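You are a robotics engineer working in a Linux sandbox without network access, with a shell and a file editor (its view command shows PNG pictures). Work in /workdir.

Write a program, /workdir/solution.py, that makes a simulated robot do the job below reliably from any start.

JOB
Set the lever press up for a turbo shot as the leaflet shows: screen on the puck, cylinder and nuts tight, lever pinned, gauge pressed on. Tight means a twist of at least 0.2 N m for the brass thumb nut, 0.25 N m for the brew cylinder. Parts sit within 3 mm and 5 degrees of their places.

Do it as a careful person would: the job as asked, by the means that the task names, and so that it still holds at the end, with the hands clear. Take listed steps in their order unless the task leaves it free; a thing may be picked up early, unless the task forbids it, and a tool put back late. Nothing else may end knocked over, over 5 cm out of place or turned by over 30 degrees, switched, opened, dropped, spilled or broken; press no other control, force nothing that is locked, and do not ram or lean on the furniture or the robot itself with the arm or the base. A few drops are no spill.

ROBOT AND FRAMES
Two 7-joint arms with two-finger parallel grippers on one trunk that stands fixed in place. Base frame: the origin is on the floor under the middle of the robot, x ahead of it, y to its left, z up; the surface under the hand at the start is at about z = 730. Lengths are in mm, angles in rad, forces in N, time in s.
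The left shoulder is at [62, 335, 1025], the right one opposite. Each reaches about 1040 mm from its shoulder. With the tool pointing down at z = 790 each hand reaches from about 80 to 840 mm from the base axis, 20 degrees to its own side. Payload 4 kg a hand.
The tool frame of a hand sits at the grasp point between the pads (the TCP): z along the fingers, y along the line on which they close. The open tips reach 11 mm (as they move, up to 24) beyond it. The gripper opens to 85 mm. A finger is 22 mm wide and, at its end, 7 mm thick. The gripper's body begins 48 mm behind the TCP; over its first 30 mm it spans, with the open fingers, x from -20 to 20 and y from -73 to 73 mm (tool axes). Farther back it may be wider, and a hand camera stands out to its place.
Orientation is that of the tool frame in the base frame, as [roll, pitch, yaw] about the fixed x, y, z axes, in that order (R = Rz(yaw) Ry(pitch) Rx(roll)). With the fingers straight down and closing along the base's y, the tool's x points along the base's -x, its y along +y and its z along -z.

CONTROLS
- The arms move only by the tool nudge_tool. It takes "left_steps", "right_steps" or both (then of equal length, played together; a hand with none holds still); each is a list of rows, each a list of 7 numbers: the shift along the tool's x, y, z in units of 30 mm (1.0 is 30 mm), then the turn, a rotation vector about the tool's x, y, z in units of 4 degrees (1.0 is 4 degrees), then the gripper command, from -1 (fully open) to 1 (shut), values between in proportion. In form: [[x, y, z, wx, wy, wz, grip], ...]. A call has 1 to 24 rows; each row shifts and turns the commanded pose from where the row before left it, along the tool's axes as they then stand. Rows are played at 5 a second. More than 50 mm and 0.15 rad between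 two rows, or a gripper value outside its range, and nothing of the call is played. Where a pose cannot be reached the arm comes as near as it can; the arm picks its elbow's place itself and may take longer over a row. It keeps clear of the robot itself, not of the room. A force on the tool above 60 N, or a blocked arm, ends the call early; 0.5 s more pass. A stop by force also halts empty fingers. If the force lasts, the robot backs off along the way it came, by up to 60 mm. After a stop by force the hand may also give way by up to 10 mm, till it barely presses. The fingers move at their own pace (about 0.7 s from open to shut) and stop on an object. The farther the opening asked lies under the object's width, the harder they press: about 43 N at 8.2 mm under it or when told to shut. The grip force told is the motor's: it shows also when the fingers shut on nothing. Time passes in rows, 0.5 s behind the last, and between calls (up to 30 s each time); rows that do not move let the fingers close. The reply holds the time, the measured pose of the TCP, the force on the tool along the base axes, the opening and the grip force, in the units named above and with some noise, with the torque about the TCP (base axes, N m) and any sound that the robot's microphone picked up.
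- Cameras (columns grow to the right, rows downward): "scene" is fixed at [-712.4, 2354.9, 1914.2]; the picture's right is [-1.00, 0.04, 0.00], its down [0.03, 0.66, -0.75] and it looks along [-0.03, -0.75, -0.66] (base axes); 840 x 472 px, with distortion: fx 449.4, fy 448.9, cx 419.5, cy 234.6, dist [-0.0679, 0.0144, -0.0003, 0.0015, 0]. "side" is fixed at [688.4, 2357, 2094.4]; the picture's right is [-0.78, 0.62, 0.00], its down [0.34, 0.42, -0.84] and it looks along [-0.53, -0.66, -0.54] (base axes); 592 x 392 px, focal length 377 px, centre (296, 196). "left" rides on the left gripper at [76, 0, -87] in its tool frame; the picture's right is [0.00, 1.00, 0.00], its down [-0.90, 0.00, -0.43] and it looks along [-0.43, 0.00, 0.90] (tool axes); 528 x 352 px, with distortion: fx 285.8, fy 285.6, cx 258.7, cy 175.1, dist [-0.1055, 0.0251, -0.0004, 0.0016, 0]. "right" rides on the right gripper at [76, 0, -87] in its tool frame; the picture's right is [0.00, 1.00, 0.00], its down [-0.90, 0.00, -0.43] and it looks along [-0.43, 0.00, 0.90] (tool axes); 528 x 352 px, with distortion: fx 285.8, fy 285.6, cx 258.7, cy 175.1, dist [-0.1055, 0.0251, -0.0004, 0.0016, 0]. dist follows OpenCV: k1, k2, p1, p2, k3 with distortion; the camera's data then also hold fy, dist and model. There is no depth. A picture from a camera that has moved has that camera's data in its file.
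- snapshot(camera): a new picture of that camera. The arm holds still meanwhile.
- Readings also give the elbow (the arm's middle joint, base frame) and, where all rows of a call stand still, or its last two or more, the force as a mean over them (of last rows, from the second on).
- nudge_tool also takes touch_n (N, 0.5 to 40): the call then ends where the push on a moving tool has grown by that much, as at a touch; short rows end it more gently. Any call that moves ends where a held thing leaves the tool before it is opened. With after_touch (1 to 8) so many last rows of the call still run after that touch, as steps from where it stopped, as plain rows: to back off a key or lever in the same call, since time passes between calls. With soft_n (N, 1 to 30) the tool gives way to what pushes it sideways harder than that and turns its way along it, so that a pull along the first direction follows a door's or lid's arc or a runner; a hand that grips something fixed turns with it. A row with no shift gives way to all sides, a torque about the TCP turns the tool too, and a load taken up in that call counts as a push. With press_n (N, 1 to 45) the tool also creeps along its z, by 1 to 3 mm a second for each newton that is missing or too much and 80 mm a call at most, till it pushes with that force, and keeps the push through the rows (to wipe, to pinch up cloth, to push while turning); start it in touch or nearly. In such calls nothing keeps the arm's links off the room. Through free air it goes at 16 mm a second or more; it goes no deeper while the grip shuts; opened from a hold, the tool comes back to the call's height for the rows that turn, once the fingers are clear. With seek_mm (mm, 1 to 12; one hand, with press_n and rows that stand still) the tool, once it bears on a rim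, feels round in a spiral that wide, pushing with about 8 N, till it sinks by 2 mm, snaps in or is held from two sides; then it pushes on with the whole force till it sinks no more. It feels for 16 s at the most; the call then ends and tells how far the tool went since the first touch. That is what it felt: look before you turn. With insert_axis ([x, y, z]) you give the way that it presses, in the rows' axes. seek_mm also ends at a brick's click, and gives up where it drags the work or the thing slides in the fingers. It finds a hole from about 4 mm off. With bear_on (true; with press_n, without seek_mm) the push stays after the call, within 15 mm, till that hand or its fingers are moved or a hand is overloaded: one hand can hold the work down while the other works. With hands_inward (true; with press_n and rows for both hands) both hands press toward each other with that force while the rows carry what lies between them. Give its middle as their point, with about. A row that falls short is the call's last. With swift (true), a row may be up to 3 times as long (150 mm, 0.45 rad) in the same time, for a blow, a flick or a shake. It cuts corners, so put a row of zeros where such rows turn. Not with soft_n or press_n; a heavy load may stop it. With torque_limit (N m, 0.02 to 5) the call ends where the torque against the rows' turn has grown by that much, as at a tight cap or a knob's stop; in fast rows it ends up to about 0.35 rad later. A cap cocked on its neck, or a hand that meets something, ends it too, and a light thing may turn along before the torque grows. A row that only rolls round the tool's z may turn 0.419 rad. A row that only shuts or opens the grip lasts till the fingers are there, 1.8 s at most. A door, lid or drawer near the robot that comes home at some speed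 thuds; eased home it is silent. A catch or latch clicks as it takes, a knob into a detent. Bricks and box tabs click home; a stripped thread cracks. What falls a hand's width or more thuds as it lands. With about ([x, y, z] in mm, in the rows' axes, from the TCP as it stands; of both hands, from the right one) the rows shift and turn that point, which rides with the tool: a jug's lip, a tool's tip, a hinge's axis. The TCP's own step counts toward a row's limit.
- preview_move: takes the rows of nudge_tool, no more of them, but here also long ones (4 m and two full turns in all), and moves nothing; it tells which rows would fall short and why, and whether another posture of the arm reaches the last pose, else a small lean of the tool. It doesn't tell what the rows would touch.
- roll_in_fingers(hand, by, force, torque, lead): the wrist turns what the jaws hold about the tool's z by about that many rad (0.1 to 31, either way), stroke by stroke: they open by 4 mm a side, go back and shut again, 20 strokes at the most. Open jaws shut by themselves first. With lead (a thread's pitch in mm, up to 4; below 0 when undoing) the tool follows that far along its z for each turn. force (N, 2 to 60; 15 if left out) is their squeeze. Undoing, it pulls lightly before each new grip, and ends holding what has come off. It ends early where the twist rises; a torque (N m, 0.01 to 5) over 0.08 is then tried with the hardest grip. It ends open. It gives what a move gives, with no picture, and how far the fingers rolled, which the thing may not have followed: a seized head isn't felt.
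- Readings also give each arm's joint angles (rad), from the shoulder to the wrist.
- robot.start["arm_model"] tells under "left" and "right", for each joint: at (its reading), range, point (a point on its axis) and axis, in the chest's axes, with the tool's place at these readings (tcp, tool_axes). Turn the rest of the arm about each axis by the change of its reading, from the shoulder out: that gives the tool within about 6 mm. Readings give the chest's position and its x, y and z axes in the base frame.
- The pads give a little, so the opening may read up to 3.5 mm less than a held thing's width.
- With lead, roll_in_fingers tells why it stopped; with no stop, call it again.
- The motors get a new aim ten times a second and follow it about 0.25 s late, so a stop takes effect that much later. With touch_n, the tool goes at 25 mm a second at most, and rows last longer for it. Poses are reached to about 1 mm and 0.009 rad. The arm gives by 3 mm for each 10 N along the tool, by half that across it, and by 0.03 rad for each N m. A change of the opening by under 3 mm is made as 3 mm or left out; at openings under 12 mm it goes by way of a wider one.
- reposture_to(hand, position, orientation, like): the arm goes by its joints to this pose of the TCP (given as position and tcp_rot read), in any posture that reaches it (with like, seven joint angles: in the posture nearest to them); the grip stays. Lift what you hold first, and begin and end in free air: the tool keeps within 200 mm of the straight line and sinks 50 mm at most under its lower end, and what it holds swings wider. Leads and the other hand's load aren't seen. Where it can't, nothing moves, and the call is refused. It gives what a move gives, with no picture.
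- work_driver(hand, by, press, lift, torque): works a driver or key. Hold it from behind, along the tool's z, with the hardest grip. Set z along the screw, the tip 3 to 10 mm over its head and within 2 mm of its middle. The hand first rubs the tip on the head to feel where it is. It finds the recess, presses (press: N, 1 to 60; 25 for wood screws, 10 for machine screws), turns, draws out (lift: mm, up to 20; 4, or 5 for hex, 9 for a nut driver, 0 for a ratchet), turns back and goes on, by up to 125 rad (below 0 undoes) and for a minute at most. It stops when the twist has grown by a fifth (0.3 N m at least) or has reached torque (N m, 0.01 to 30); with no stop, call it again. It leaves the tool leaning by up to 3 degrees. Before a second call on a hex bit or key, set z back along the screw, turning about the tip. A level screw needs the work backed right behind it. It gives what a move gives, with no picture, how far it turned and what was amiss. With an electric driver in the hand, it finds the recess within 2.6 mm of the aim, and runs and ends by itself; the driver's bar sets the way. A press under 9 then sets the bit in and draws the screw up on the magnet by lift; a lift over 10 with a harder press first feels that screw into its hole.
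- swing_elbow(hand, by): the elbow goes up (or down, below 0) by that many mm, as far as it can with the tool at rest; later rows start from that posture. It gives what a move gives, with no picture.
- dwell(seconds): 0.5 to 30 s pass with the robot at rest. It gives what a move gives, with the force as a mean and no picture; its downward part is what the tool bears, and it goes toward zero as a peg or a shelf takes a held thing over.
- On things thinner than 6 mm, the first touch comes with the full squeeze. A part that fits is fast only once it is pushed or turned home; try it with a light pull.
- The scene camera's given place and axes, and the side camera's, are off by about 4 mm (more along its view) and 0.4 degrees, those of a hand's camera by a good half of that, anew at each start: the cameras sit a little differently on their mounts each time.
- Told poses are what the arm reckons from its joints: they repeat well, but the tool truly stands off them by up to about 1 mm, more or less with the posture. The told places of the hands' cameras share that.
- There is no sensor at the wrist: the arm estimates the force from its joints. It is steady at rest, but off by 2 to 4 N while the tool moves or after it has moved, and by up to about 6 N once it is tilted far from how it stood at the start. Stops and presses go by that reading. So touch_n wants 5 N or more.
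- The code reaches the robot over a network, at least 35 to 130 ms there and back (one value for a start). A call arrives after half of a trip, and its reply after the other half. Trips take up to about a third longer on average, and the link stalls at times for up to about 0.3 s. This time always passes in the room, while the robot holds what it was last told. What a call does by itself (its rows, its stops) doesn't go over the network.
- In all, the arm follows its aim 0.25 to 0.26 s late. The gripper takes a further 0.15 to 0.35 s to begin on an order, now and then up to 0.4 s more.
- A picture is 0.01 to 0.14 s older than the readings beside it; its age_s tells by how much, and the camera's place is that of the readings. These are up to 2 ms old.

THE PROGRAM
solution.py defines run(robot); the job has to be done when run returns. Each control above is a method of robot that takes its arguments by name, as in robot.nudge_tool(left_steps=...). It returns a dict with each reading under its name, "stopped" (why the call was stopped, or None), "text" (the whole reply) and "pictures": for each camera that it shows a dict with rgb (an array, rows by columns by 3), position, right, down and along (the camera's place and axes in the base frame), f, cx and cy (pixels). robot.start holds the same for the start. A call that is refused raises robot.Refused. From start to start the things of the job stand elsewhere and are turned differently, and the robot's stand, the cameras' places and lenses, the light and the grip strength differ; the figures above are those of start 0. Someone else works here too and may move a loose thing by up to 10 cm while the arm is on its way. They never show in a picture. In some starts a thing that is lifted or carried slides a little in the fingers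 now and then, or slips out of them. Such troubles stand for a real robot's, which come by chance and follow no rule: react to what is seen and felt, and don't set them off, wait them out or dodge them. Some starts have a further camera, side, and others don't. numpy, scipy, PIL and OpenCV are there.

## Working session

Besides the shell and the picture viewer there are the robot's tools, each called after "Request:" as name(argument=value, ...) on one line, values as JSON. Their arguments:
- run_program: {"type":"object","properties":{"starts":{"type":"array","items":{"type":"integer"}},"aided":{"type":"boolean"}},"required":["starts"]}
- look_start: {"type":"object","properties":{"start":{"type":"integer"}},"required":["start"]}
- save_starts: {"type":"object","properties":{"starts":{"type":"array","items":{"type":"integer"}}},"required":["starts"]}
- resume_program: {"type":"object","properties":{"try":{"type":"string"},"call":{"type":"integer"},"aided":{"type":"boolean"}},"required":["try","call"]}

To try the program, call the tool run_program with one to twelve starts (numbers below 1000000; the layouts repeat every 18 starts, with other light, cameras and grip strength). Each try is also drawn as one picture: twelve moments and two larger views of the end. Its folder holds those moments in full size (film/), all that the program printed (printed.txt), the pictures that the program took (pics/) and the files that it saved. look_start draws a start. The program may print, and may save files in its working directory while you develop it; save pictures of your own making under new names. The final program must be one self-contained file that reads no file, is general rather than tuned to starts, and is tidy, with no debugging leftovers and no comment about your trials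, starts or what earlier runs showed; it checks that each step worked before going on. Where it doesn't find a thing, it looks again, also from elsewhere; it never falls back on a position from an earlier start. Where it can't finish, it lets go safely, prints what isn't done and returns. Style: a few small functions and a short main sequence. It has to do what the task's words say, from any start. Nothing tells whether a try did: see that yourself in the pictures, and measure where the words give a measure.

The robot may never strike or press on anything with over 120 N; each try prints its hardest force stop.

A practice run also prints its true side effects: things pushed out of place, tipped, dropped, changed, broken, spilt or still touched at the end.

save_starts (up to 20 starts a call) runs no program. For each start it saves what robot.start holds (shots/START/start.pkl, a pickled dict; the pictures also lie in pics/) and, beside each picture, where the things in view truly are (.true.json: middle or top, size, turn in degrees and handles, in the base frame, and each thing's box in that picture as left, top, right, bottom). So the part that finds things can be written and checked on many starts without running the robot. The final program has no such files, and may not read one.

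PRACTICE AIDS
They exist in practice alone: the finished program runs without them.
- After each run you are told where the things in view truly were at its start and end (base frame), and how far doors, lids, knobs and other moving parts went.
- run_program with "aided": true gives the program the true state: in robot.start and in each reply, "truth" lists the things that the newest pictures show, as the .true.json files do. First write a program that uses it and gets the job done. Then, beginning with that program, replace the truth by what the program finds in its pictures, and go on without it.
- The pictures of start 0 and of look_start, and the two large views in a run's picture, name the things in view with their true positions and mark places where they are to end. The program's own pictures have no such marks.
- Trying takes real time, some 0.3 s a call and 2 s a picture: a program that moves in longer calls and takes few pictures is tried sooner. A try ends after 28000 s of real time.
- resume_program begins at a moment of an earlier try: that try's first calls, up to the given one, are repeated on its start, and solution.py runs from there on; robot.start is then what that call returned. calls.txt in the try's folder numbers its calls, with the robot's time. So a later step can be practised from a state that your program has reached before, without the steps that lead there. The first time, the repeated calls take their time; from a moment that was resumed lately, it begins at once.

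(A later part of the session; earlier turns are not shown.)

```bash
cd /workdir; cat src/d_hand.py src/e_cell.py src/f_grasps.py
```

```text
# ---------------------------------------------------------------- the arms

DOWN, DOWNWARD = ry(180), np.array([0, 0, -1.0])
TABLE_Z = 730


class Trouble(Exception):
    """A step did not work out."""


class NoWay(Trouble):
    """A move could not be planned; nothing has moved."""


def tip(width):
    """How far the fingertips reach beyond the TCP."""
    return np.interp(width, [0, 15, 30, 45, 58, 72, 85], [23.9, 24.2, 23.5, 21.7, 19.2, 15.4, 10.6])


def fingers(width):
    end, y, solids = tip(width), width / 2, []
    for k in SIDES:
        solids += [block("hand", (-11, 11), sorted((k * y, k * (y + 7))), (end - 38, end)),
                   block("hand", (-8, 8), sorted((k * (y + 7), k * (y + 14))), (end - 38, end - 4)),
                   block("hand", (-19.5, 19.5), sorted((k * (y + 2), k * (y + 31))), (end - 62, end - 35))]
    return solids


WRIST = [block("hand", (-21, 21), (-73, 73), (-95, -48)), disc("hand", 42, -150, -88),
         block("hand", (-59, -30), (-18, 18), (-124, -78)), block("hand", (30, 102), (-18, 18), (-138, -76)),
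         block("hand", (33, 77), (-52, 52), (-164, -136)), disc("hand", 52, -350, -150)]
WRIST_POINTS = np.vstack([solid.skin(10 if solid.lo > -200 else 20)[0] for solid in WRIST])


@functools.cache
def finger_points(width):
    return np.vstack([solid.skin(5)[0] for solid in fingers(width)])


def signed_angle(a, b, axis):
    return np.arctan2(np.cross(a, b) @ axis, a @ b)


class Hand:
    """One arm: its readings, the pose it was last sent to, and what it holds."""

    def __init__(self, robot, side):
        self.robot, self.side, self.sign = robot, side, 1 if side == "left" else -1
        self.reading = robot.start
        model = robot.start["arm_model"][side]
        joints = np.array(model["point"])
        self.shoulder = np.array([*joints[0, :2], joints[1, 2]]) + robot.start["chest position"]
        self.links = np.linalg.norm(np.diff([*joints[1::2], model["tcp"]], axis=0), axis=1)
        self.aim, self.width = self.pose, 85.0
        self.load = self.hold = self.grasp = self.origin = None
        self.sounds = ""
        self.mount, self.wood = MOUNT, None
        self.home = at(420, 560 * self.sign, 1080) @ rz(180) @ DOWN
        self.neighbour = self.bones(self.home) * [1, -1, 1]

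    def __getitem__(self, name):
        return np.array(self.reading[f"{self.side}_{name}"])

    @property
    def pose(self):
        pose = at(*self["position"])
        pose[:3, :3] = Rotation.from_euler("xyz", self["tcp_rot"]).as_matrix()
        return pose

    def points(self, width=None):
        """The hand's surface in the tool's frame: with its load, which may slide, or empty and opened to a width."""
        load = [apply(at(z=slid) @ self.hold, self.load.points) for slid in (0, 15) if self.load and width is None]
        width = max(float(self["opening"]), self.width) if width is None else width
        return np.vstack([finger_points(round(width)), WRIST_POINTS, *load])

    def posture(self, pose):
        """The wrist's distance from the shoulder, and the elbow-up joint angles for a tool pose."""
        upper, fore, last = self.links
        wrist = pose[:3, 3] - last * pose[:3, 2] - self.shoulder
        span = np.linalg.norm(wrist)
        d = np.clip(span, abs(upper - fore) + 1, upper + fore - 1)
        turn = np.arctan2(wrist[1], wrist[0])
        lift = np.arccos(wrist[2] / span) - np.arccos((upper**2 + d**2 - fore**2) / (2 * upper * d))
        bend = np.pi - np.arccos((upper**2 + fore**2 - d**2) / (2 * upper * fore))
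        arm = spun([0, 0, turn]) @ spun([0, lift + bend, 0])
        hinge = unit(np.cross(arm[:3, 2], pose[:3, 2]))
        return span, np.array([-self.sign * turn, lift, 0, bend,
                               self.sign * signed_angle(arm[:3, 1], hinge, arm[:3, 2]),
                               np.arccos(np.clip(arm[:3, 2] @ pose[:3, 2], -1, 1)),
                               self.sign * signed_angle(-hinge, pose[:3, 1], pose[:3, 2])])

    def joints(self, q):
        """The frames of the elbow, the wrist and the tool at these joint angles."""
        upper, fore, last = self.links
        elbow = at(*self.shoulder) @ spun([0, 0, -self.sign * q[0]]) @ spun([0, q[1], 0]) @ at(z=upper)
        wrist = elbow @ spun([0, q[3], 0]) @ at(z=fore) @ spun([0, 0, self.sign * q[4]]) @ spun([0, q[5], 0])
        return elbow, wrist, wrist @ spun([0, 0, self.sign * q[6] + np.pi]) @ at(z=last)

    def bones(self, pose):
        """Points along the arm, from the shoulder to near the gripper."""
        elbow, wrist, tool = self.joints(self.posture(pose)[1])
        corners = self.shoulder, elbow[:3, 3], wrist[:3, 3], (tool @ at(z=-200))[:3, 3]
        return np.vstack([np.linspace(a, b, 7) for a, b in itertools.pairwise(corners)])

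    def ease(self, pose):
        """How comfortably the arm reaches a pose: 1 or more is easy, below 0 is out of reach."""
        span, q = self.posture(pose)
        wrist = pose[:3, 3] - np.outer([self.links[2], 200, 100], pose[:3, 2])
        return min((722 - span) / 40, (span - 246) / 30, (1.98 - q[5]) / 0.2, (q[5] - 0.08) / 0.15,
                   (2.95 - abs(q[6])) / 0.5, (2.2 - abs(q[4])) / 0.4, (2.4 - abs(q[0])) / 0.4,
                   (nearest(wrist, self.neighbour) - 140) / 60,
                   (wrist[0, 0] - 40 - 0.4 * max(-self.sign * wrist[0, 1] - 100, 0)) / 60)

    def call(self, control, **arguments):
        try:
            self.reading = getattr(self.robot, control)(**arguments)
        except self.robot.Refused as refusal:
            self.aim = self.pose
            raise Trouble(f"the {self.side} arm refused a move ({refusal})") from None
        self.sounds += self.reading.get("heard") or ""
        return self.reading["stopped"]

    def track_load(self):
        self.load.pose = self.pose @ self.hold
        if self["opening"] < 3 or "left the tool" in (self.reading["stopped"] or ""):
            part, self.load = self.load, None
            part.over = part.pose[:2, 3]
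            part.lose()
            raise Trouble(f"the {part.kind} slipped out of the fingers")

    def follow(self, poses, widths=None, **options):
        """Sends the tool through the poses, a row each; returns why it was stopped, or None."""
        steps = list(zip(poses, widths or [self.width] * len(poses)))
        for first in range(0, len(steps), 24):
            rows = []
            for pose, self.width in steps[first:first + 24]:
                step, self.aim = inv(self.aim) @ pose, pose
                row = [*step[:3, 3] / 30, *np.degrees(rotvec(step)) / 4, 1 - 2 * self.width / 85]
                rows.append(np.round(row, 6).tolist())
            stopped = self.call("nudge_tool", **{f"{self.side}_steps": rows}, **options)
            led = stopped or "press_n" in options or gap(self.aim, self.pose)[0] > 12
            self.aim = between(self.aim, self.pose, 1 if led else 0.5)
            if self.load:
                self.track_load()
            if led:
                return stopped
        return None

    def slide(self, goal, pace=25, **options):
        return self.follow(line(self.aim, goal, pace), **options)

    def grip(self, width):
        self.follow([self.aim], [width])
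        return float(self["opening"])

    def press(self, direction, force, **options):
        """Pushes along a direction of the base frame."""
        axis = self.aim[:3, :3].T @ direction
        return self.follow([self.aim] * 3, press_n=force, insert_axis=axis.tolist(), **options)

    def reposture(self, pose):
        self.call("reposture_to", hand=self.side, position=pose[:3, 3].tolist(),
                  orientation=Rotation.from_matrix(pose[:3, :3]).as_euler("xyz").tolist(),
                  like=self.posture(pose)[1].tolist())
        self.aim = self.pose

    def route(self, a, b, pace):
        """Poses from a to b: on the straight line if the arm can follow that, or else as its joints swing."""
        poses = line(a, b, pace)
        angles = np.array([self.posture(pose)[1] for pose in [a] + poses])
        if (np.abs(np.diff(angles, axis=0)).max() < 0.5
                and min(map(self.ease, poses)) >= min(self.ease(a), self.ease(b), 0.3) - 0.02):
            return poses
        for count in itertools.count(len(poses), 2):
            poses = [a] + [self.joints(q)[2] for q in np.linspace(angles[0], angles[-1], count + 1)[1:-1]] + [b]
            if all(len(line(*pair, pace)) == 1 for pair in itertools.pairwise(poses)):
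                return poses[1:]


def line(a, b, pace):
    """Poses from a to b, at most pace mm and 8 degrees apart."""
    count = int(max(np.divide(gap(a, b), (pace, 8)))) + 1
    return [between(a, b, (i + 1) / count) for i in range(count)]


# ---------------------------------------------------------------- moving among the parts

KINDS = ("board base bridge cylinder basket scale portafilter lever pillar pillar screen piston gauge nut nut pin "
         "glass leaflet").split()
OVER_LOOSE_PARTS, OVER_SEAT, HOVER = 875, 36, 50


def find_corners(ends, heights, reachable, free):
    """Corners of a free way between two poses: direct, over one of these heights, or by random steps from both."""
    if free(*ends):
        return ends
    random, trees = np.random.default_rng(0), [[[end]] for end in ends]
    for count in range(1200):
        own, others = trees[count % 2], trees[1 - count % 2]
        if count < 2 * len(heights):
            path = own[0]
            corner = raised(path[0], max(heights[count // 2] - path[0][2, 3], 0))
        else:
            path, size = own[random.integers(len(own))], random.uniform(0.2, 1.5)
            corner = at(*size * random.normal((0, 0, 50), 50)) @ path[-1] @ spun(size * random.normal(0, (0.15, 0.15, 0.4)))
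        if reachable(corner) and free(path[-1], corner):
            own.append(path + [corner])
            for other in sorted(others, key=lambda other: sum(gap(other[-1], corner)) - other[-1][2, 3])[:2]:
                if free(corner, other[-1]):
                    return shortened((own[-1] + other[::-1])[::-1 if count % 2 else 1], free)
    return None


def shortened(corners, free):
    """The same way without the corners that it can do without."""
    if len(corners) <= 2:
        return corners
    furthest = next((i for i in range(len(corners) - 1, 1, -1) if free(corners[0], corners[i])), 1)
    return corners[:1] + shortened(corners[furthest:], free)


class Cell:
    """The robot's two hands and all that is known of the things around them."""

    def __init__(self, robot):
        self.hands = [Hand(robot, "left"), Hand(robot, "right")]
        self.parts = [Part(kind) for kind in KINDS]
        self["base"].seat = np.eye(4)

    def __getitem__(self, kind):
        return next(part for part in self.parts if part.kind == kind)

    def other(self, hand):
        return self.hands[hand is self.hands[0]]

    def things(self, *but):
        return [part for part in self.parts if part.pose is not None and part not in but]

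    def loose(self):
        """The parts that are known to lie about."""
        held = [hand.load for hand in self.hands]
        return [part for part in self.things(*held) if part.seat is None and part.kind not in FIXTURES]

    def press(self):
        """The base and the parts that sit on it."""
        return [part for part in self.parts if part.seat is not None]

    def move_press(self, pose):
        for part in self.press():
            part.pose = pose @ part.seat

    def clearance(self, hand, poses, width=None, ignore=(), enough=25.0):
        """The room left around the hand at these poses: as it is now, or empty and opened to a width."""
        own = hand.points(width)
        points = np.vstack([apply(pose, own) for pose in poses])
        room = min(points[:, 2].min() - TABLE_Z, enough)
        other = self.other(hand)
        near = apply(inv(other.pose), points)
        near = near[np.hypot(near[:, 0], near[:, 1]) < 140]
        if len(near):
            room = min(room, distance(WRIST + fingers(float(other["opening"])), near).min() - 3)
        for part in self.things(hand.load, *ignore):
            room = min(room, part.clearance(points[points[:, 2] < part.top() + enough], enough))
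        return room

    def way(self, hand, goal, pace):
        """Poses that lead to the goal, keep clear of everything, and stay above all loose parts in between."""
        ends, own = (hand.aim, goal), hand.points()
        rooms = np.array([self.clearance(hand, [end]) for end in ends])
        lows = np.array([apply(end, own)[:, 2].min() for end in ends])
        other = self.other(hand).bones(self.other(hand).pose)
        apart = min(140, *(nearest(hand.bones(end), other) - 10 for end in ends))
        if rooms[1] < 0.5 or nearest(hand.bones(goal), other) < 110:
            raise NoWay(f"the {hand.side} hand has no room at its goal")

        def safe(pose):
            away = (pose - ends)[:, :3, 3]
            floor = min(OVER_LOOSE_PARTS, *(lows - 10 + 2 * np.maximum(np.hypot(away[:, 0], away[:, 1]) - 50, 0)))
            away = np.linalg.norm(away, axis=1)
            need = min(15, *np.maximum(rooms - 1.5 + away / 30, np.minimum(rooms - 1.5 + away / 4, 0)))
            return (apply(pose, own)[:, 2].min() > floor - 1 and nearest(hand.bones(pose), other) > apart
                    and self.clearance(hand, [pose], enough=max(need, 1)) >= need)

        def free(a, b):
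            poses = hand.route(a, b, pace / 2)
            return all(safe(pose) for first in (2, 0, 1, 3) for pose in poses[first::4])

        heights = [OVER_LOOSE_PARTS + max(end[2, 3] - low for end, low in zip(ends, lows)) + mm for mm in range(0, 400, 40)]
        corners = find_corners(ends, heights, lambda pose: hand.ease(pose) > min(0.1, *map(hand.ease, ends)), free)
        if corners is None:
            raise NoWay(f"the {hand.side} hand finds no free way")
        return [pose for a, b in itertools.pairwise(corners) for pose in hand.route(a, b, pace) + [b]]

    def travel(self, hand, goal, again=True):
        stopped = hand.follow(self.way(hand, goal, 32 if hand.load else 45))
        if not stopped and gap(hand.pose, goal)[0] > 4 and again:
            self.travel(hand, hand.home, False)
            hand.reposture(hand.home)
            self.travel(hand, goal, False)
        elif stopped or gap(hand.pose, goal)[0] > (200 if goal is hand.home else 5):
            raise Trouble(f"the {hand.side} hand did not arrive ({stopped})")

    def park(self, hand):
        """Takes the hand out of the way, and its arm back into the plain posture."""
        if gap(hand.pose, hand.home)[0] > 10:
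            self.travel(hand, hand.home)
        if not hand.load and np.abs(hand["joint angles"] - hand.posture(hand.home)[1]).max() > 0.4:
            hand.reposture(hand.home)


# ---------------------------------------------------------------- choosing a hand and a grasp

Grasp = collections.namedtuple("Grasp", "pose width opening cost")
Plan = collections.namedtuple("Plan", "cost hand grasp taken placed")

SPINS = [rz(angle) for angle in range(0, 360, 15)]
ALIKE = {"pillar": SPINS + [at(z=110) @ rx(180) @ spin for spin in SPINS],
         "nut": SPINS + [at(z=14) @ rx(180) @ spin for spin in SPINS],
         "screen": SPINS + [at(z=2) @ rx(180) @ spin for spin in SPINS],
         "glass": SPINS, "basket": SPINS, "cylinder": SPINS, "piston": SPINS,
         "pin": [ry(angle) for angle in range(0, 360, 15)], "lever": [at(), rx(180)]}


def grasps(point, depth, width, turns=(0,), leans=(0,), spare=14, cost=0.0):
    """Grasps with the fingertips some way past a point, leaning about the line on which they close."""
    return [Grasp(at(*point) @ rz(turn) @ ry(lean) @ DOWN @ at(z=depth - tip(width)),
                  width, min(width + spare, 85), cost + abs(lean) / 60)
            for turn in turns for lean in leans]


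LEANS, SLIGHT, STEEP = (0, 15, -15, 30, -30), (0, 8, -8, 16, -16), (45, -45, 60, -60)
ALONG, ACROSS, AROUND = (0, 180), (90, -90), range(0, 360, 15)
GRASPS = {
    "scale": grasps((0, 0, 12), 8, 58, ACROSS, LEANS),
    "glass": grasps((0, 0, 26), 14, 54, leans=LEANS, spare=13),
    "pillar": grasps((0, 0, 96), 18, 21.5, leans=LEANS, spare=16) + grasps((0, 0, 85), 2, 21.5, leans=STEEP, cost=1),
    "bridge": grasps((POST_X, 0, 98), 18, 16, ACROSS, LEANS, spare=16)
    + grasps((POST_X, 0, 70), 4, 16, ACROSS, STEEP, cost=1),
    "nut": grasps((0, 0, 7), 5, 27.5) + grasps((0, 0, 7), 3, 27.5, spare=10, cost=1),
    "portafilter": grasps((0, -68, 31), 16, 21, ACROSS, LEANS) + grasps((0, -68, 31), 5, 21, ACROSS, LEANS, cost=1),
    "basket": grasps((0, 0, 22), 9, 59.3, leans=SLIGHT, spare=12),
    "screen": grasps((0, 0, 1), 4, 49, leans=SLIGHT, spare=12),
    "cylinder": grasps((0, 0, 48), 16, 57.4, leans=SLIGHT, spare=12),
    "piston": grasps((0, 0, 76), 15, 11, spare=16) + grasps((0, 0, 75), 5, 11, leans=(30, -30, *STEEP), cost=0.5),
    "lever": [grasp for turn, lean, cost in ((180, -30, 0), (180, -15, 0.3), (180, -45, 0.3), (180, 0, 0.8),
                                             (0, 45, 1), (0, 30, 1.3))
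              for grasp in grasps((90, 0, 0), 8 - abs(lean) / 8, 21.6, [turn], [lean], cost=cost)],
    "pin": grasps((0, -19.5, 0), 6, 15.6, [90]) + grasps((0, -19.5, 0), 6, 15.6, [-90], cost=0.3),
    "gauge": grasps((0, 0, 16), 9, 39.3, AROUND),
}
REGRASPS = {
    "scale": grasps((0, 0, 12), 8, 58, ACROSS, STEEP, cost=1),
    "glass": grasps((0, 0, 24), 10, 54, leans=STEEP, cost=1),
    "pillar": grasps((0, 0, 70), 2, 21.5, leans=STEEP, cost=1),
    "bridge": grasps((POST_X, 0, 98), 18, 12.5, ALONG, LEANS, cost=1),
    "nut": grasps((0, 0, 10), 0, 27.5, leans=(15, -15, 30, -30, *STEEP), spare=10, cost=1),
    "portafilter": grasps((0, 0, 30), 12, 68, ACROSS, LEANS, cost=1),
    "basket": grasps((0, 0, 16), 2, 59.3, leans=(30, -30, *STEEP), cost=1),
    "screen": grasps((0, 0, 1), 0.3, 49, spare=12, cost=1),
    "cylinder": grasps((0, 0, 38), 8, 57.4, leans=(30, -30, *STEEP), cost=1),
    "piston": grasps((0, 0, 78), 5, 11, leans=(75, -75), cost=1),
    "lever": [grasp._replace(pose=rx(roll) @ grasp.pose) for x, rolls in ((60, [0]), (125, (0, 20, -20, 40, -40)), (160, [0]))
              for roll in rolls for grasp in grasps((x, 0, 0), 3, 22, ALONG, LEANS, cost=0.5 + abs(roll) / 80)],
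    "pin": grasps((0, 0, 0), 5, 42, ALONG, LEANS, cost=1) + grasps((0, -14, 0), 3, 15.6, ACROSS, LEANS, 9, 0.5),
    "gauge": grasps((0, 0, 16), 3, 39.3, AROUND[::2], (20, -20, 45, -45), spare=10, cost=1),
}


def alike(part, *poses):
    """A run of poses for a part, in each of the ways round in which the part looks the same."""
    return [[pose @ turn for pose in poses] for turn in ALIKE.get(part.kind, [at()])]


def ways_down(part, place):
    """The poses from which a part may be lowered onto a place; the lever rolls flat by itself."""
    rolls = (0, 20, -20, 40, -40) if part.kind == "lever" else (0,)
    return [run for roll in rolls for run in alike(part, raised(place, 3) @ rx(roll))]


def awkwardness(hand, poses):
    """How hard a run of tool poses is on the arm, or None if it cannot do them."""
    if max(tilt(pose @ DOWN) for pose in poses) > 100:
        return None
    ease = min(map(hand.ease, poses))
    if ease < 0:
        return None
    rolls = np.array([hand.posture(pose)[1][6] for pose in poses])
    if np.abs(np.diff(rolls)).max() > 2:
        return None
    return 2 * max(1 - ease, 0) + 0.15 * abs(rolls.mean()) + tilt(poses[0] @ DOWN) / 90


def best_run(cell, hand, part, grasp, runs, limit=np.inf):
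    """Of several runs of poses for a part, the one that suits this hand and grasp best: its cost and first pose."""
    tools = [[pose @ grasp.pose for pose in (*run, run[0] @ grasp.pose @ at(z=-HOVER) @ inv(grasp.pose))]
             for run in runs]
    rated = [(awkwardness(hand, poses), i) for i, poses in enumerate(tools)]
    best = limit, None
    for cost, i in sorted(pair for pair in rated if pair[0] is not None):
        if cost >= best[0]:
            break
        room = cell.clearance(hand, tools[i], grasp.opening, ignore=[part], enough=8)
        if room > 0.5 and cost + (8 - room) / 3 < best[0]:
            best = cost + (8 - room) / 3, runs[i][0]
    return best


def choose(cell, part, runs, hands=None, styles=None):
    """The best way to take a part and bring it through one of these runs of poses, whose first is its place."""
    best = Plan(np.inf, None, None, None, None)
    for grasp, hand in itertools.product(sorted(styles or GRASPS[part.kind], key=lambda grasp: grasp.cost),
                                         hands or cell.hands):
        if grasp.cost < best.cost:
            taking, taken = best_run(cell, hand, part, grasp, alike(part, part.pose), best.cost - grasp.cost)
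            if taken is not None:
                placing, placed = best_run(cell, hand, part, grasp, runs, best.cost - grasp.cost - taking)
                if placed is not None:
                    best = Plan(grasp.cost + taking + placing, hand, grasp, taken, placed)
    return best if best.hand else None


def under_handle(cell, points):
    """Whether the portafilter's handle, once it is in the press, is in the way of a hand above these points."""
    x, y, _ = apply(inv(cell["base"].pose), points).T
    return ((np.abs(x) < 55) & (-185 < y) & (y < 0)).any()


def free_places(cell, part):
    """Level poses for a part on bare stretches of the board, the handiest first."""
    board, things = cell["board"], cell.things(part, cell["board"])
    centred = at(*-part.middle[:2], -part.foot(np.eye(4)))
    shadow = apply(centred, part.points[::len(part.points) // 60 + 1])
    turns = [at()] if part.kind in ALIKE and AXES.get(part.kind) == 2 else [rz(angle) for angle in range(0, 360, 30)]
    spots = [board.pose @ at(x, y) for x in range(-360, 361, 45) for y in range(-120, 121, 40)]
    spots.sort(key=lambda spot: np.hypot(spot[0, 3] - 430, spot[1, 3] / 2) + gap(spot, part.frame)[0] / 3)
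    for spot, turn in itertools.product(spots, turns):
        points = apply(spot @ turn, shadow)
        on_board = apply(inv(board.pose), points)
        if ((np.abs(on_board[:, :2]) < (405, 145)).all() and distance(board.solids[1:], on_board).min() > 18
                and all(thing.clearance(points, 35) == 35 for thing in things) and not under_handle(cell, points)):
            yield spot @ turn @ centred
```

```bash
cd /workdir; cat src/g_view.py src/h_search.py
```

```text
# ---------------------------------------------------------------- pictures

MOUNT = at(76, 0, -87.5) @ ry(-25.54) @ rz(90)
OPPONENT = np.array([[0.58, 0.58, 0.58], [1, -1, 0], [0.55, 0.55, -1.1]], np.float32)
TONES = np.array([[1 / 3, 1 / 3, 1 / 3], [1, -1, 0], [0, 1, -1]], np.float32)
PAINTS = {"wood": ((-0.1, 0, 0), (0.3, 0.025, 0.04)), "black": ((-1, -0.11, -0.24), (0.28, 0.05, 0.09)),
          "red": ((-0.45, 0.56, -0.15), (0.3, 0.12, 0.1)), "walnut": ((-0.8, 0.22, 0.08), (0.25, 0.06, 0.09)),
          "rest": ((-0.45, 0.16, 0.12), (0.3, 0.06, 0.08)), "brass": ((-0.3, 0.08, 0.55), (0.4, 0.08, 0.17)),
          "orange": ((-0.2, 0.19, 0.33), (0.2, 0.05, 0.1)), "coffee": ((-0.7, 0.39, 0.55), (0.2, 0.06, 0.17)),
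          "grey": ((0, -0.15, -0.26), (0.3, 0.03, 0.05)), "pale": ((0.3, -0.13, -0.24), (0.22, 0.025, 0.04)),
          "steel": ((0.05, -0.13, -0.24), (0.35, 0.03, 0.05)), "glass": ((0.05, -0.09, -0.17), (0.12, 0.04, 0.06)),
          "paper": ((0.3, -0.11, -0.2), (0.12, 0.03, 0.05))}


def sample(image, pixels):
    """The image's values at these places; zero outside of it."""
    flat = pixels.reshape(-1, pixels.shape[-2], 2).astype(np.float32)
    return cv2.remap(image, flat, None, cv2.INTER_LINEAR).reshape(*pixels.shape[:-1], *image.shape[2:])


def commonest(tones, guess, widths):
    """The typical tone among those that are near a guess."""
    for _ in range(3):
        near = tones[(np.abs(tones - guess) < widths).all(axis=1)]
        guess = np.median(near, axis=0) if len(near) > len(tones) / 50 else guess
    return guess


class View:
    """A picture of a hand's camera, and how that hand stood."""

    def __init__(self, hand, picture):
        self.hand, self.picture = hand, picture
        self.tool, self.gripper = hand.pose, fingers(float(hand["opening"]))
        self.size = np.array(picture["rgb"].shape[1::-1])

    def image(self):
        return cv2.GaussianBlur(self.picture["rgb"].astype(np.float32), (0, 0), 0.6) @ OPPONENT.T

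    @property
    def tones(self):
        """Each pixel's brightness and two colour ratios, as logarithms."""
        return np.log(cv2.GaussianBlur(self.picture["rgb"].astype(np.float32), (0, 0), 0.7) + 10) @ TONES.T

    def paints(self):
        """For each paint, how well each pixel (0 to 255) suits it; colours are measured against the board's."""
        tones = self.tones
        wood = commonest(tones[::3, ::3].reshape(-1, 3), self.hand.wood, (0.35, 0.03, 0.05))
        odds = {paint: np.exp(-0.5 * np.square((tones - wood - mean) / widths) @ np.ones(3, np.float32))
                for paint, (mean, widths) in zip(PAINTS, np.array(list(PAINTS.values()), np.float32))}
        return {paint: (255 * own / (own + odds["wood"] * (paint != "wood") + 0.03)).astype(np.uint8)
                for paint, own in odds.items()}

    @property
    def camera(self):
        return self.tool @ self.hand.mount

    def project(self, points):
        lens = self.picture
        k1, k2, p1, p2, k3 = map(float, lens["dist"])
        seen = apply(inv(self.camera).astype(points.dtype), points)
        depth = np.maximum(seen[..., 2], 1)
        x, y = (seen[..., 0] / depth).clip(-2, 2), (seen[..., 1] / depth).clip(-2, 2)
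        r = x * x + y * y
        gain = 1 + r * (k1 + r * (k2 + r * k3))
        return np.stack([lens["f"] * (x * gain + 2 * p1 * x * y + p2 * (r + 2 * x * x)) + lens["cx"],
                         lens["fy"] * (y * gain + p1 * (r + 2 * y * y) + 2 * p2 * x * y) + lens["cy"]], axis=-1)

    def shows(self, points, things):
        """Which points lie in the picture and are not hidden by the gripper or these things."""
        pixels, eye = self.project(points), self.camera[:3, 3]
        seen = ((pixels > 4) & (pixels < self.size - 5)).all(axis=1)
        low = seen & (pixels[:, 1] > 170)
        if low.any() and self.gripper:
            seen[low] = ~hidden(self.gripper, apply(inv(self.tool), points[low]), self.hand.mount[:3, 3])
        for thing in things:
            if seen.any():
                seen[seen] = ~thing.hides(points[seen], eye)
        return seen

    def open_pixels(self):
        """An image that is 1 where the gripper is not in the way."""
        mask = np.ones(self.size[::-1], np.float32)
        for solid in self.gripper:
            corners = self.project(apply(self.tool, solid.skin(3)[0])).astype(np.int32)
            cv2.fillConvexPoly(mask, cv2.convexHull(corners), 0)
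        return cv2.erode(mask, np.ones((7, 7)))

    def outline(self, parts, things):
        """The parts' visible edge points, and the edges' unit normals in the picture."""
        points, tangents = map(np.vstack, zip(*(part.outline(self.camera[:3, 3]) for part in parts)))
        seen = self.shows(points, things)
        points, tangents = points[seen], tangents[seen]
        along = unit(self.project(points + 0.2 * tangents) - self.project(points))
        return points, along[:, ::-1] * [-1, 1]

    def patches(self, parts, things):
        """For each paint, some visible points of the parts that have it, and how much it counts."""
        points, paints = map(np.concatenate, zip(*(part.patches(self.camera[:3, 3]) for part in parts)))
        for paint in np.unique(paints):
            own = points[paints == paint]
            step = len(own) // 60 + 1
            own = own[::step][self.shows(own[::step], things)]
            if len(own):
                yield paint, own, np.sqrt(len(own) * step)

    def edges(self):
        """Each pixel's edge normal with its angle doubled, about 1 long on a clear edge."""
        gx, gy = (cv2.Sobel(self.image, -1, *order) / 8 for order in ((1, 0), (0, 1)))
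        xx, yy, xy = (gx * gx).sum(axis=2), (gy * gy).sum(axis=2), (gx * gy).sum(axis=2)
        strongest = cv2.dilate(xx + yy, np.ones((3, 3))) + (1.5 + 0.008 * self.image[..., 0]) ** 2
        return np.dstack([xx - yy, 2 * xy]) / strongest[..., None]

    @functools.lru_cache(48)
    def edge_map(self, blur):
        return cv2.GaussianBlur(self.edges, (0, 0), blur) * float(np.hypot(1, blur / 1.2)) if blur else self.edges

    def edges_near(self, pixels, normals, reach):
        """How far along each normal the picture has an edge, and how sure that is."""
        steps = np.arange(-reach - 1, reach + 1.1, 0.5)
        across = pixels[:, None] + normals[:, None] * steps[:, None]
        along = normals[:, None, ::-1] * [1, -1]
        profile = sum(sample(self.image, (across + k * along).clip(0, self.size - 1)) for k in (-1, 0, 1)) / 3
        slope = np.linalg.norm(profile[:, 2:] - profile[:, :-2], axis=2)
        before, here, after, steps = slope[:, :-2], slope[:, 1:-1], slope[:, 2:], steps[2:-2]
        merit = ((here > before) & (here >= after)) * np.minimum(here, 25) * np.exp(-(steps / reach) ** 2 * 1.4)
        best = np.arange(len(merit)), merit.argmax(axis=1)
        bend = np.minimum(before[best] - 2 * here[best] + after[best], -1e-6)
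        offset = steps[best[1]] + (0.25 * (before[best] - after[best]) / bend).clip(-0.5, 0.5)
        return offset, (merit[best] > 0) * ((here[best] - 3) / 10).clip(0, 1)


# ---------------------------------------------------------------- fitting the shapes to pictures

def motions(frame, steps):
    """Rigid motions from rows of shifts (mm) and turns (degrees) along a frame's axes."""
    moves = np.tile(np.eye(4), (len(steps), 1, 1))
    moves[:, :3, :3] = Rotation.from_rotvec(steps[:, 3:], degrees=True).as_matrix()
    moves[:, :3, 3] = steps[:, :3]
    return frame @ moves @ inv(frame)


def moved(moves, points):
    return points @ moves[:, :3, :3].transpose(0, 2, 1) + moves[:, None, :3, 3]


def fit_edges(parts, views, frame, spread, things=(), step=np.zeros(6), reaches=(3, 2, 2)):
    """Moves the parts as one onto the nearest edges; spread is how free they are along the frame's axes."""
    starts, spread = [inv(motions(frame, step[None])[0]) @ part.pose for part in parts], np.array(spread, float)
    for reach in reaches:
        trials = motions(frame, step + 0.01 * np.eye(6)) @ inv(motions(frame, step[None]))
        slopes, offsets, weights = [np.zeros((0, 6))], [[]], [[]]
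        for view in views:
            points, normals = view.outline(parts, [*parts, *things])
            if len(points):
                pixels = view.project(points)
                offset, weight = view.edges_near(pixels, normals, reach)
                slopes.append(((view.project(moved(trials, points)) - pixels) * normals).sum(axis=2).T / 0.01)
                offsets.append(offset)
                weights.append(weight)
        slope, offset, weight = map(np.concatenate, (slopes, offsets, weights))
        change = np.zeros(6)
        for _ in range(6):
            trusted = slope.T * weight / (1 + ((offset - slope @ change) / (0.25 * reach)) ** 2) / 2
            change = np.linalg.solve(trusted @ slope + np.diag(spread**-2), trusted @ offset - step / spread**2)
        step = step + change
        for part, start in zip(parts, starts):
            part.pose = motions(frame, step[None])[0] @ start
    return step


def doubled(directions):
    """Directions in a plane with their angles doubled, so that opposite ones are the same."""
    x, y = directions[..., 0], directions[..., 1]
    return np.stack([x * x - y * y, 2 * x * y], axis=-1).astype(np.float32)


def blend(edges, paints):
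    return np.sqrt(np.maximum(edges, 0.01) * (0.1 + 0.9 * paints))


def likeness(parts, views, things=(), moves=np.eye(4)[None], blur=0):
    """How well the pictures show the parts' edges and paints (0 to 1), after each of these moves."""
    edges, paints, counts, moves = np.zeros(len(moves)), np.zeros(len(moves)), [10, 1], moves.astype(np.float32)
    for view in views:
        points, normals = view.outline(parts, [*parts, *things])
        if len(points):
            step = len(points) // 250 + 1
            found = sample(view.edge_map(blur), view.project(moved(moves, points[::step].astype(np.float32))))
            edges += step * found.reshape(len(moves), -1) @ doubled(normals[::step]).ravel()
            counts[0] += len(points)
            for paint, points, weight in view.patches(parts, [*parts, *things]):
                found = sample(view.paints[paint], view.project(moved(moves, points.astype(np.float32))))
                paints += weight * found.mean(axis=1) / 255
                counts[1] += weight
    return blend(edges / counts[0], paints / counts[1])


def fit(parts, views, frame, spread, things=(), blurs=(3, 3, 2, 1.5, 1)):
    """Finds the parts near where they are thought to be, by trying many moves and then fitting the edges."""
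    random, spread = np.random.default_rng(0), np.array(spread, float)
    starts, best, scatter = [part.pose for part in parts], np.zeros(6), np.diag(spread**2)
    for blur in blurs:
        steps = np.vstack([best, random.multivariate_normal(best, scatter, 250)])
        moves = motions(frame, steps)
        merit = likeness(parts, views, things, moves @ inv(moves[0]), blur)
        order = np.argsort(0.004 * ((steps / spread) ** 2).sum(axis=1) - merit)
        best, near = steps[order[0]], steps[order[:20]] - steps[order[0]]
        scatter = 0.7 * near.T @ near / len(near)
        for part, start in zip(parts, starts):
            part.pose = moves[order[0]] @ start
    return fit_edges(parts, views, frame, spread, things, best)


# ---------------------------------------------------------------- searching for the parts

CELL, LAYER, BOARD_Z = 3, 5, 740
FALLEN = {"bridge": [rx(75), rx(-75)], "scale": [rx(180)], "lever": [rx(90)], "pin": [rx(90)], "screen": [],
          "portafilter": [ry(90), ry(-90), ry(180)], "piston": [rx(98)], "pillar": [rx(90)], "nut": [rx(90)],
          "glass": [rx(95), rx(180)]}
LEANING = {"bridge": [rx(10), rx(-10)], "scale": [rx(10), rx(-10), ry(18), ry(-18)], "pin": [rx(-15), rx(15)],
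           "lever": [rx(25), rx(-25), ry(6), ry(-6)], "portafilter": [rx(8), rx(-8)], "gauge": [rx(22), rx(48)], "nut": [rx(30)]}
PRESS_SEEN, SLIDE_SEEN = 0.3, 0.11
SURE = collections.defaultdict(lambda: 0.58, portafilter=0.47, pin=0.42, glass=0.45, leaflet=0.4, board=0.5)


class Scan:
    """What some views show on level planes over a stretch of the table, averaged over the views."""

    def __init__(self, views, low, high):
        self.views, self.low = views, np.array(low, float)
        self.grid = np.stack(np.meshgrid(*(np.arange(a, b, CELL, np.float32) for a, b in zip(low, high)),
                                         indexing="ij"), axis=-1)
        self.layers, self.masks = {}, [view.open_pixels() for view in views]

    def layer(self, level):
        """The edge directions and the paints (up to 100) on the plane at this level."""
        if level not in self.layers:
            points = np.dstack([self.grid, np.full(self.grid.shape[:2], level * LAYER, np.float32)])
            sums, count = collections.defaultdict(int), 0.3
            for view, mask in zip(self.views, self.masks):
                pixels = view.project(points)
                seen = sample(mask, pixels)
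                turn = doubled(unit(np.gradient(pixels, axis=0)))
                edges = sample(view.edge_map(1.6), pixels) * seen[..., None]
                sums["cos"] += 100 * (edges[..., 0] * turn[..., 0] + edges[..., 1] * turn[..., 1])
                sums["sin"] += 100 * (edges[..., 0] * turn[..., 1] - edges[..., 1] * turn[..., 0])
                for paint, image in view.paints.items():
                    sums[paint] += sample(image, pixels) * (seen * np.float32(100 / 255))
                count += seen
            self.layers[level] = {name: (total / count).clip(-127, 127).astype(np.int8) for name, total in sums.items()}
        return self.layers[level]

    def total(self, points, names, weights):
        """The weighted sum of what shows at these points, with the points shifted to each cell."""
        terms = collections.defaultdict(float)
        for cell, name, weight in zip(np.rint(points / [CELL, CELL, LAYER]).astype(int).tolist(), names, weights):
            terms[(*cell, name)] += weight
        total = np.zeros(self.grid.shape[:2], np.float32)
        for (i, j, level, name), weight in terms.items():
            if abs(i) < total.shape[0] and abs(j) < total.shape[1]:
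                here, there = ((slice(max(-k * i, 0), total.shape[0] - max(k * i, 0)),
                                slice(max(-k * j, 0), total.shape[1] - max(k * j, 0))) for k in (1, -1))
                total[here] += self.layer(level)[name][there] * np.float32(weight / 100)
        return total

    def free(self, parts):
        """Which cells have none of these loose parts over them."""
        free = np.ones(self.grid.shape[:2], np.uint8)
        for part in parts:
            if part.seat is None and part.kind not in FIXTURES:
                cells = np.rint((apply(part.pose, part.points)[:, :2] - self.low) / CELL).astype(int)
                free[tuple(cells[((cells >= 0) & (cells < free.shape)).all(axis=1)].T)] = 0
        return cv2.erode(free, np.ones((3, 3)))

    def guesses(self, part, attitude, support, free):
        """The likeliest poses of a part that rests in this attitude at this height, with their merit."""
        centred = attitude @ at(*-part.middle)
        part.pose = resting = raised(centred, support - part.foot(centred))
        eye = np.array([0, 0, 3000.0])
        rims, tangents = part.outline(eye)
        seen = np.flatnonzero(~part.hides(rims, eye) & (np.abs(tangents[:, 2]) < 0.7))
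        rims, tangents = (values[seen[::len(seen) // 70 + 1]] for values in (rims, tangents))
        patches, paints = part.patches(eye)
        seen = np.flatnonzero(~part.hides(patches, eye))
        seen = np.concatenate([own[::len(own) // 30 + 1] for paint in np.unique(paints[seen])
                               for own in [seen[paints[seen] == paint]]])
        turns = 1 if AXES.get(part.kind) == 2 and tilt(attitude) % 180 < 1 else int(np.clip(part.size / 4, 12, 72))
        for turn in map(rz, np.arange(turns) * 360 / turns):
            normals = -doubled(unit(apply(turn, tangents)[:, :2])) / len(rims)
            edges = self.total(np.tile(apply(turn, rims), (2, 1)), ["cos"] * len(rims) + ["sin"] * len(rims),
                               normals.T.ravel())
            merit = blend(edges, self.total(apply(turn, patches[seen]), paints[seen], [1 / len(seen)] * len(seen)))
            merit *= free
            for _ in range(8 if turns == 1 else 2):
                i, j = np.unravel_index(merit.argmax(), merit.shape)
                yield float(merit[i, j]), at(*self.grid[i, j]) @ turn @ resting
                merit[max(i - 5, 0):i + 6, max(j - 5, 0):j + 6] = 0


def on_uneven_ground(part, things):
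    """Whether the board's edge, a rest or another thing lies under the part, so that it may lean."""
    flat = apply(part.pose, part.points) * [1, 1, 0]
    for thing in things:
        if thing.kind == "board" and np.ptp(np.sign(thing.solids[0].distance(
                apply(inv(thing.pose), flat + [0, 0, BOARD_Z - 5])) - [[-3], [3]])):
            return True
        if thing.clearance(flat + [0, 0, BOARD_Z + 7], 4) < 2.5:
            return True
    return False


def has_room(part, things):
    """Whether no other thing is in the part's place; the board and the leaflet also face the robot."""
    points = apply(part.pose, part.points[::len(part.points) // 80 + 1])
    if part.kind in ("board", "leaflet"):
        return part.pose[0, 1] > 0.7 and all(thing.clearance(part.pose[None, :3, 3], 15) == 15 for thing in things)
    return not any((distance(thing.solids, apply(inv(thing.pose), points)) < 1).mean() > 0.15 for thing in things
                   if thing.kind != "board" and gap(part.frame, thing.frame)[0] < (part.size + thing.size) / 2)


def lies_at_rest(part, things):
    """Whether the part neither floats nor sinks into something."""
    points = apply(part.pose, part.points)
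    room = min([points[:, 2].min() - TABLE_Z] + [thing.clearance(points, 6) for thing in things])
    return (part.kind in FIXTURES or -6.5 < room < 4.5) and has_room(part, things)


def settle(part, views, things, mm, leaning=False):
    """Fits a loose part to the views, level unless they clearly show it leaning; returns its likeness."""
    views = [view for view in views if view.shows(apply(part.pose, part.points[::7]), []).mean() > 0.1]
    start, best = part.pose, (0, part.pose)
    uneven = part.kind not in FIXTURES and on_uneven_ground(part, things)
    if not leaning:
        up = np.abs(part.pose[2, :3]) > 0.8
        spread = part.play(mm) * np.r_[np.where(up, (2 if uneven else 0.6) / mm, 1), np.where(up, 1, 1e-4)]
        fit([part], views, part.frame, spread, things)
        merit = likeness([part], views, things)[0]
        part.pose = raised(part.pose, 0 if uneven else start[2, 3] - part.pose[2, 3])
        best = (merit, part.pose) if lies_at_rest(part, things) else best
    if uneven or leaning:
        fit([part], views, part.frame, part.play(min(mm, 3.5)), things)
        merit = likeness([part], views, things)[0]
        leans = np.linalg.norm(part.pose[2, :3] - best[1][2, :3]) * part.size > 9 or part.kind == "nut"
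        if (leaning or not best[0] or leans and merit > best[0] + 0.025) and lies_at_rest(part, things):
            best = merit, part.pose
    part.pose = best[1]
    return best[0]


def read_needle(gauge, views):
    """Turns the gauge's pose about its axis so that the red needle is where the leaflet has it."""
    angles = np.arange(0, 360, 2)
    rays = np.array([apply(gauge.pose @ rz(angle), np.c_[4:12, np.zeros(8), np.full(8, 22)]) for angle in angles])
    redness = sum(sample(view.image[..., 1].copy(), view.project(rays)).sum(axis=1)
                  for view in views if view.shows(rays[:, -1], []).all())
    gauge.pose = gauge.pose @ rz(angles[np.argmax(redness)] - NEEDLE)


def best_match(scan, kind, attitudes, things, leaning=False):
    """The likeness and the pose of the best match for a kind of part, where no other thing is."""
    part, tried, best, free = Part(kind), [], (0, None), scan.free(things)
    supports = {"leaflet": [TABLE_Z], "board": [BOARD_Z], "base": [BOARD_Z]}.get(kind, [TABLE_Z, BOARD_Z, BOARD_Z + 9])
    guesses = [guess for attitude in attitudes for z in supports for guess in scan.guesses(part, attitude, z, free)]
    for merit, pose in sorted(guesses, key=lambda guess: -guess[0]):
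        if len(tried) == 6 or merit < max(0.2, 0.8 * tried[0][0] if best[0] else 0):
            break
        part.pose = pose
        frame = part.frame
        if any(gap(frame, old)[0] < 8 and gap(frame, old)[1] < 35 for _, old in tried) or not has_room(part, things):
            continue
        if on_uneven_ground(part, things) if leaning else lies_at_rest(part, things) or on_uneven_ground(part, things):
            tried.append((merit, frame))
            best = max(best, (settle(part, scan.views, things, 3.5, leaning), part.pose), key=lambda pair: pair[0])
    return best


def find(scan, parts, things):
    """Gives poses to those of the parts that the scan shows: first the plain cases, then the others."""
    for thorough in (False, True):
        for part in parts:
            if part.pose is None:
                known = [thing for thing in things if thing.pose is not None]
                matches = [best_match(scan, part.kind, [at()], known)]
                if thorough and matches[0][0] < SURE[part.kind] and part.kind not in FIXTURES:
                    matches += [best_match(scan, part.kind, FALLEN.get(part.kind, [rx(90), rx(180)]), known),
                                best_match(scan, part.kind, LEANING.get(part.kind, [rx(20)]), known, True)]
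                merit, pose = max(matches, key=lambda match: match[0])
                if merit > SURE[part.kind] * (0.8 if thorough or part.kind in FIXTURES else 1):
                    part.pose = pose
                    if part.kind == "gauge":
                        read_needle(part, scan.views)
```

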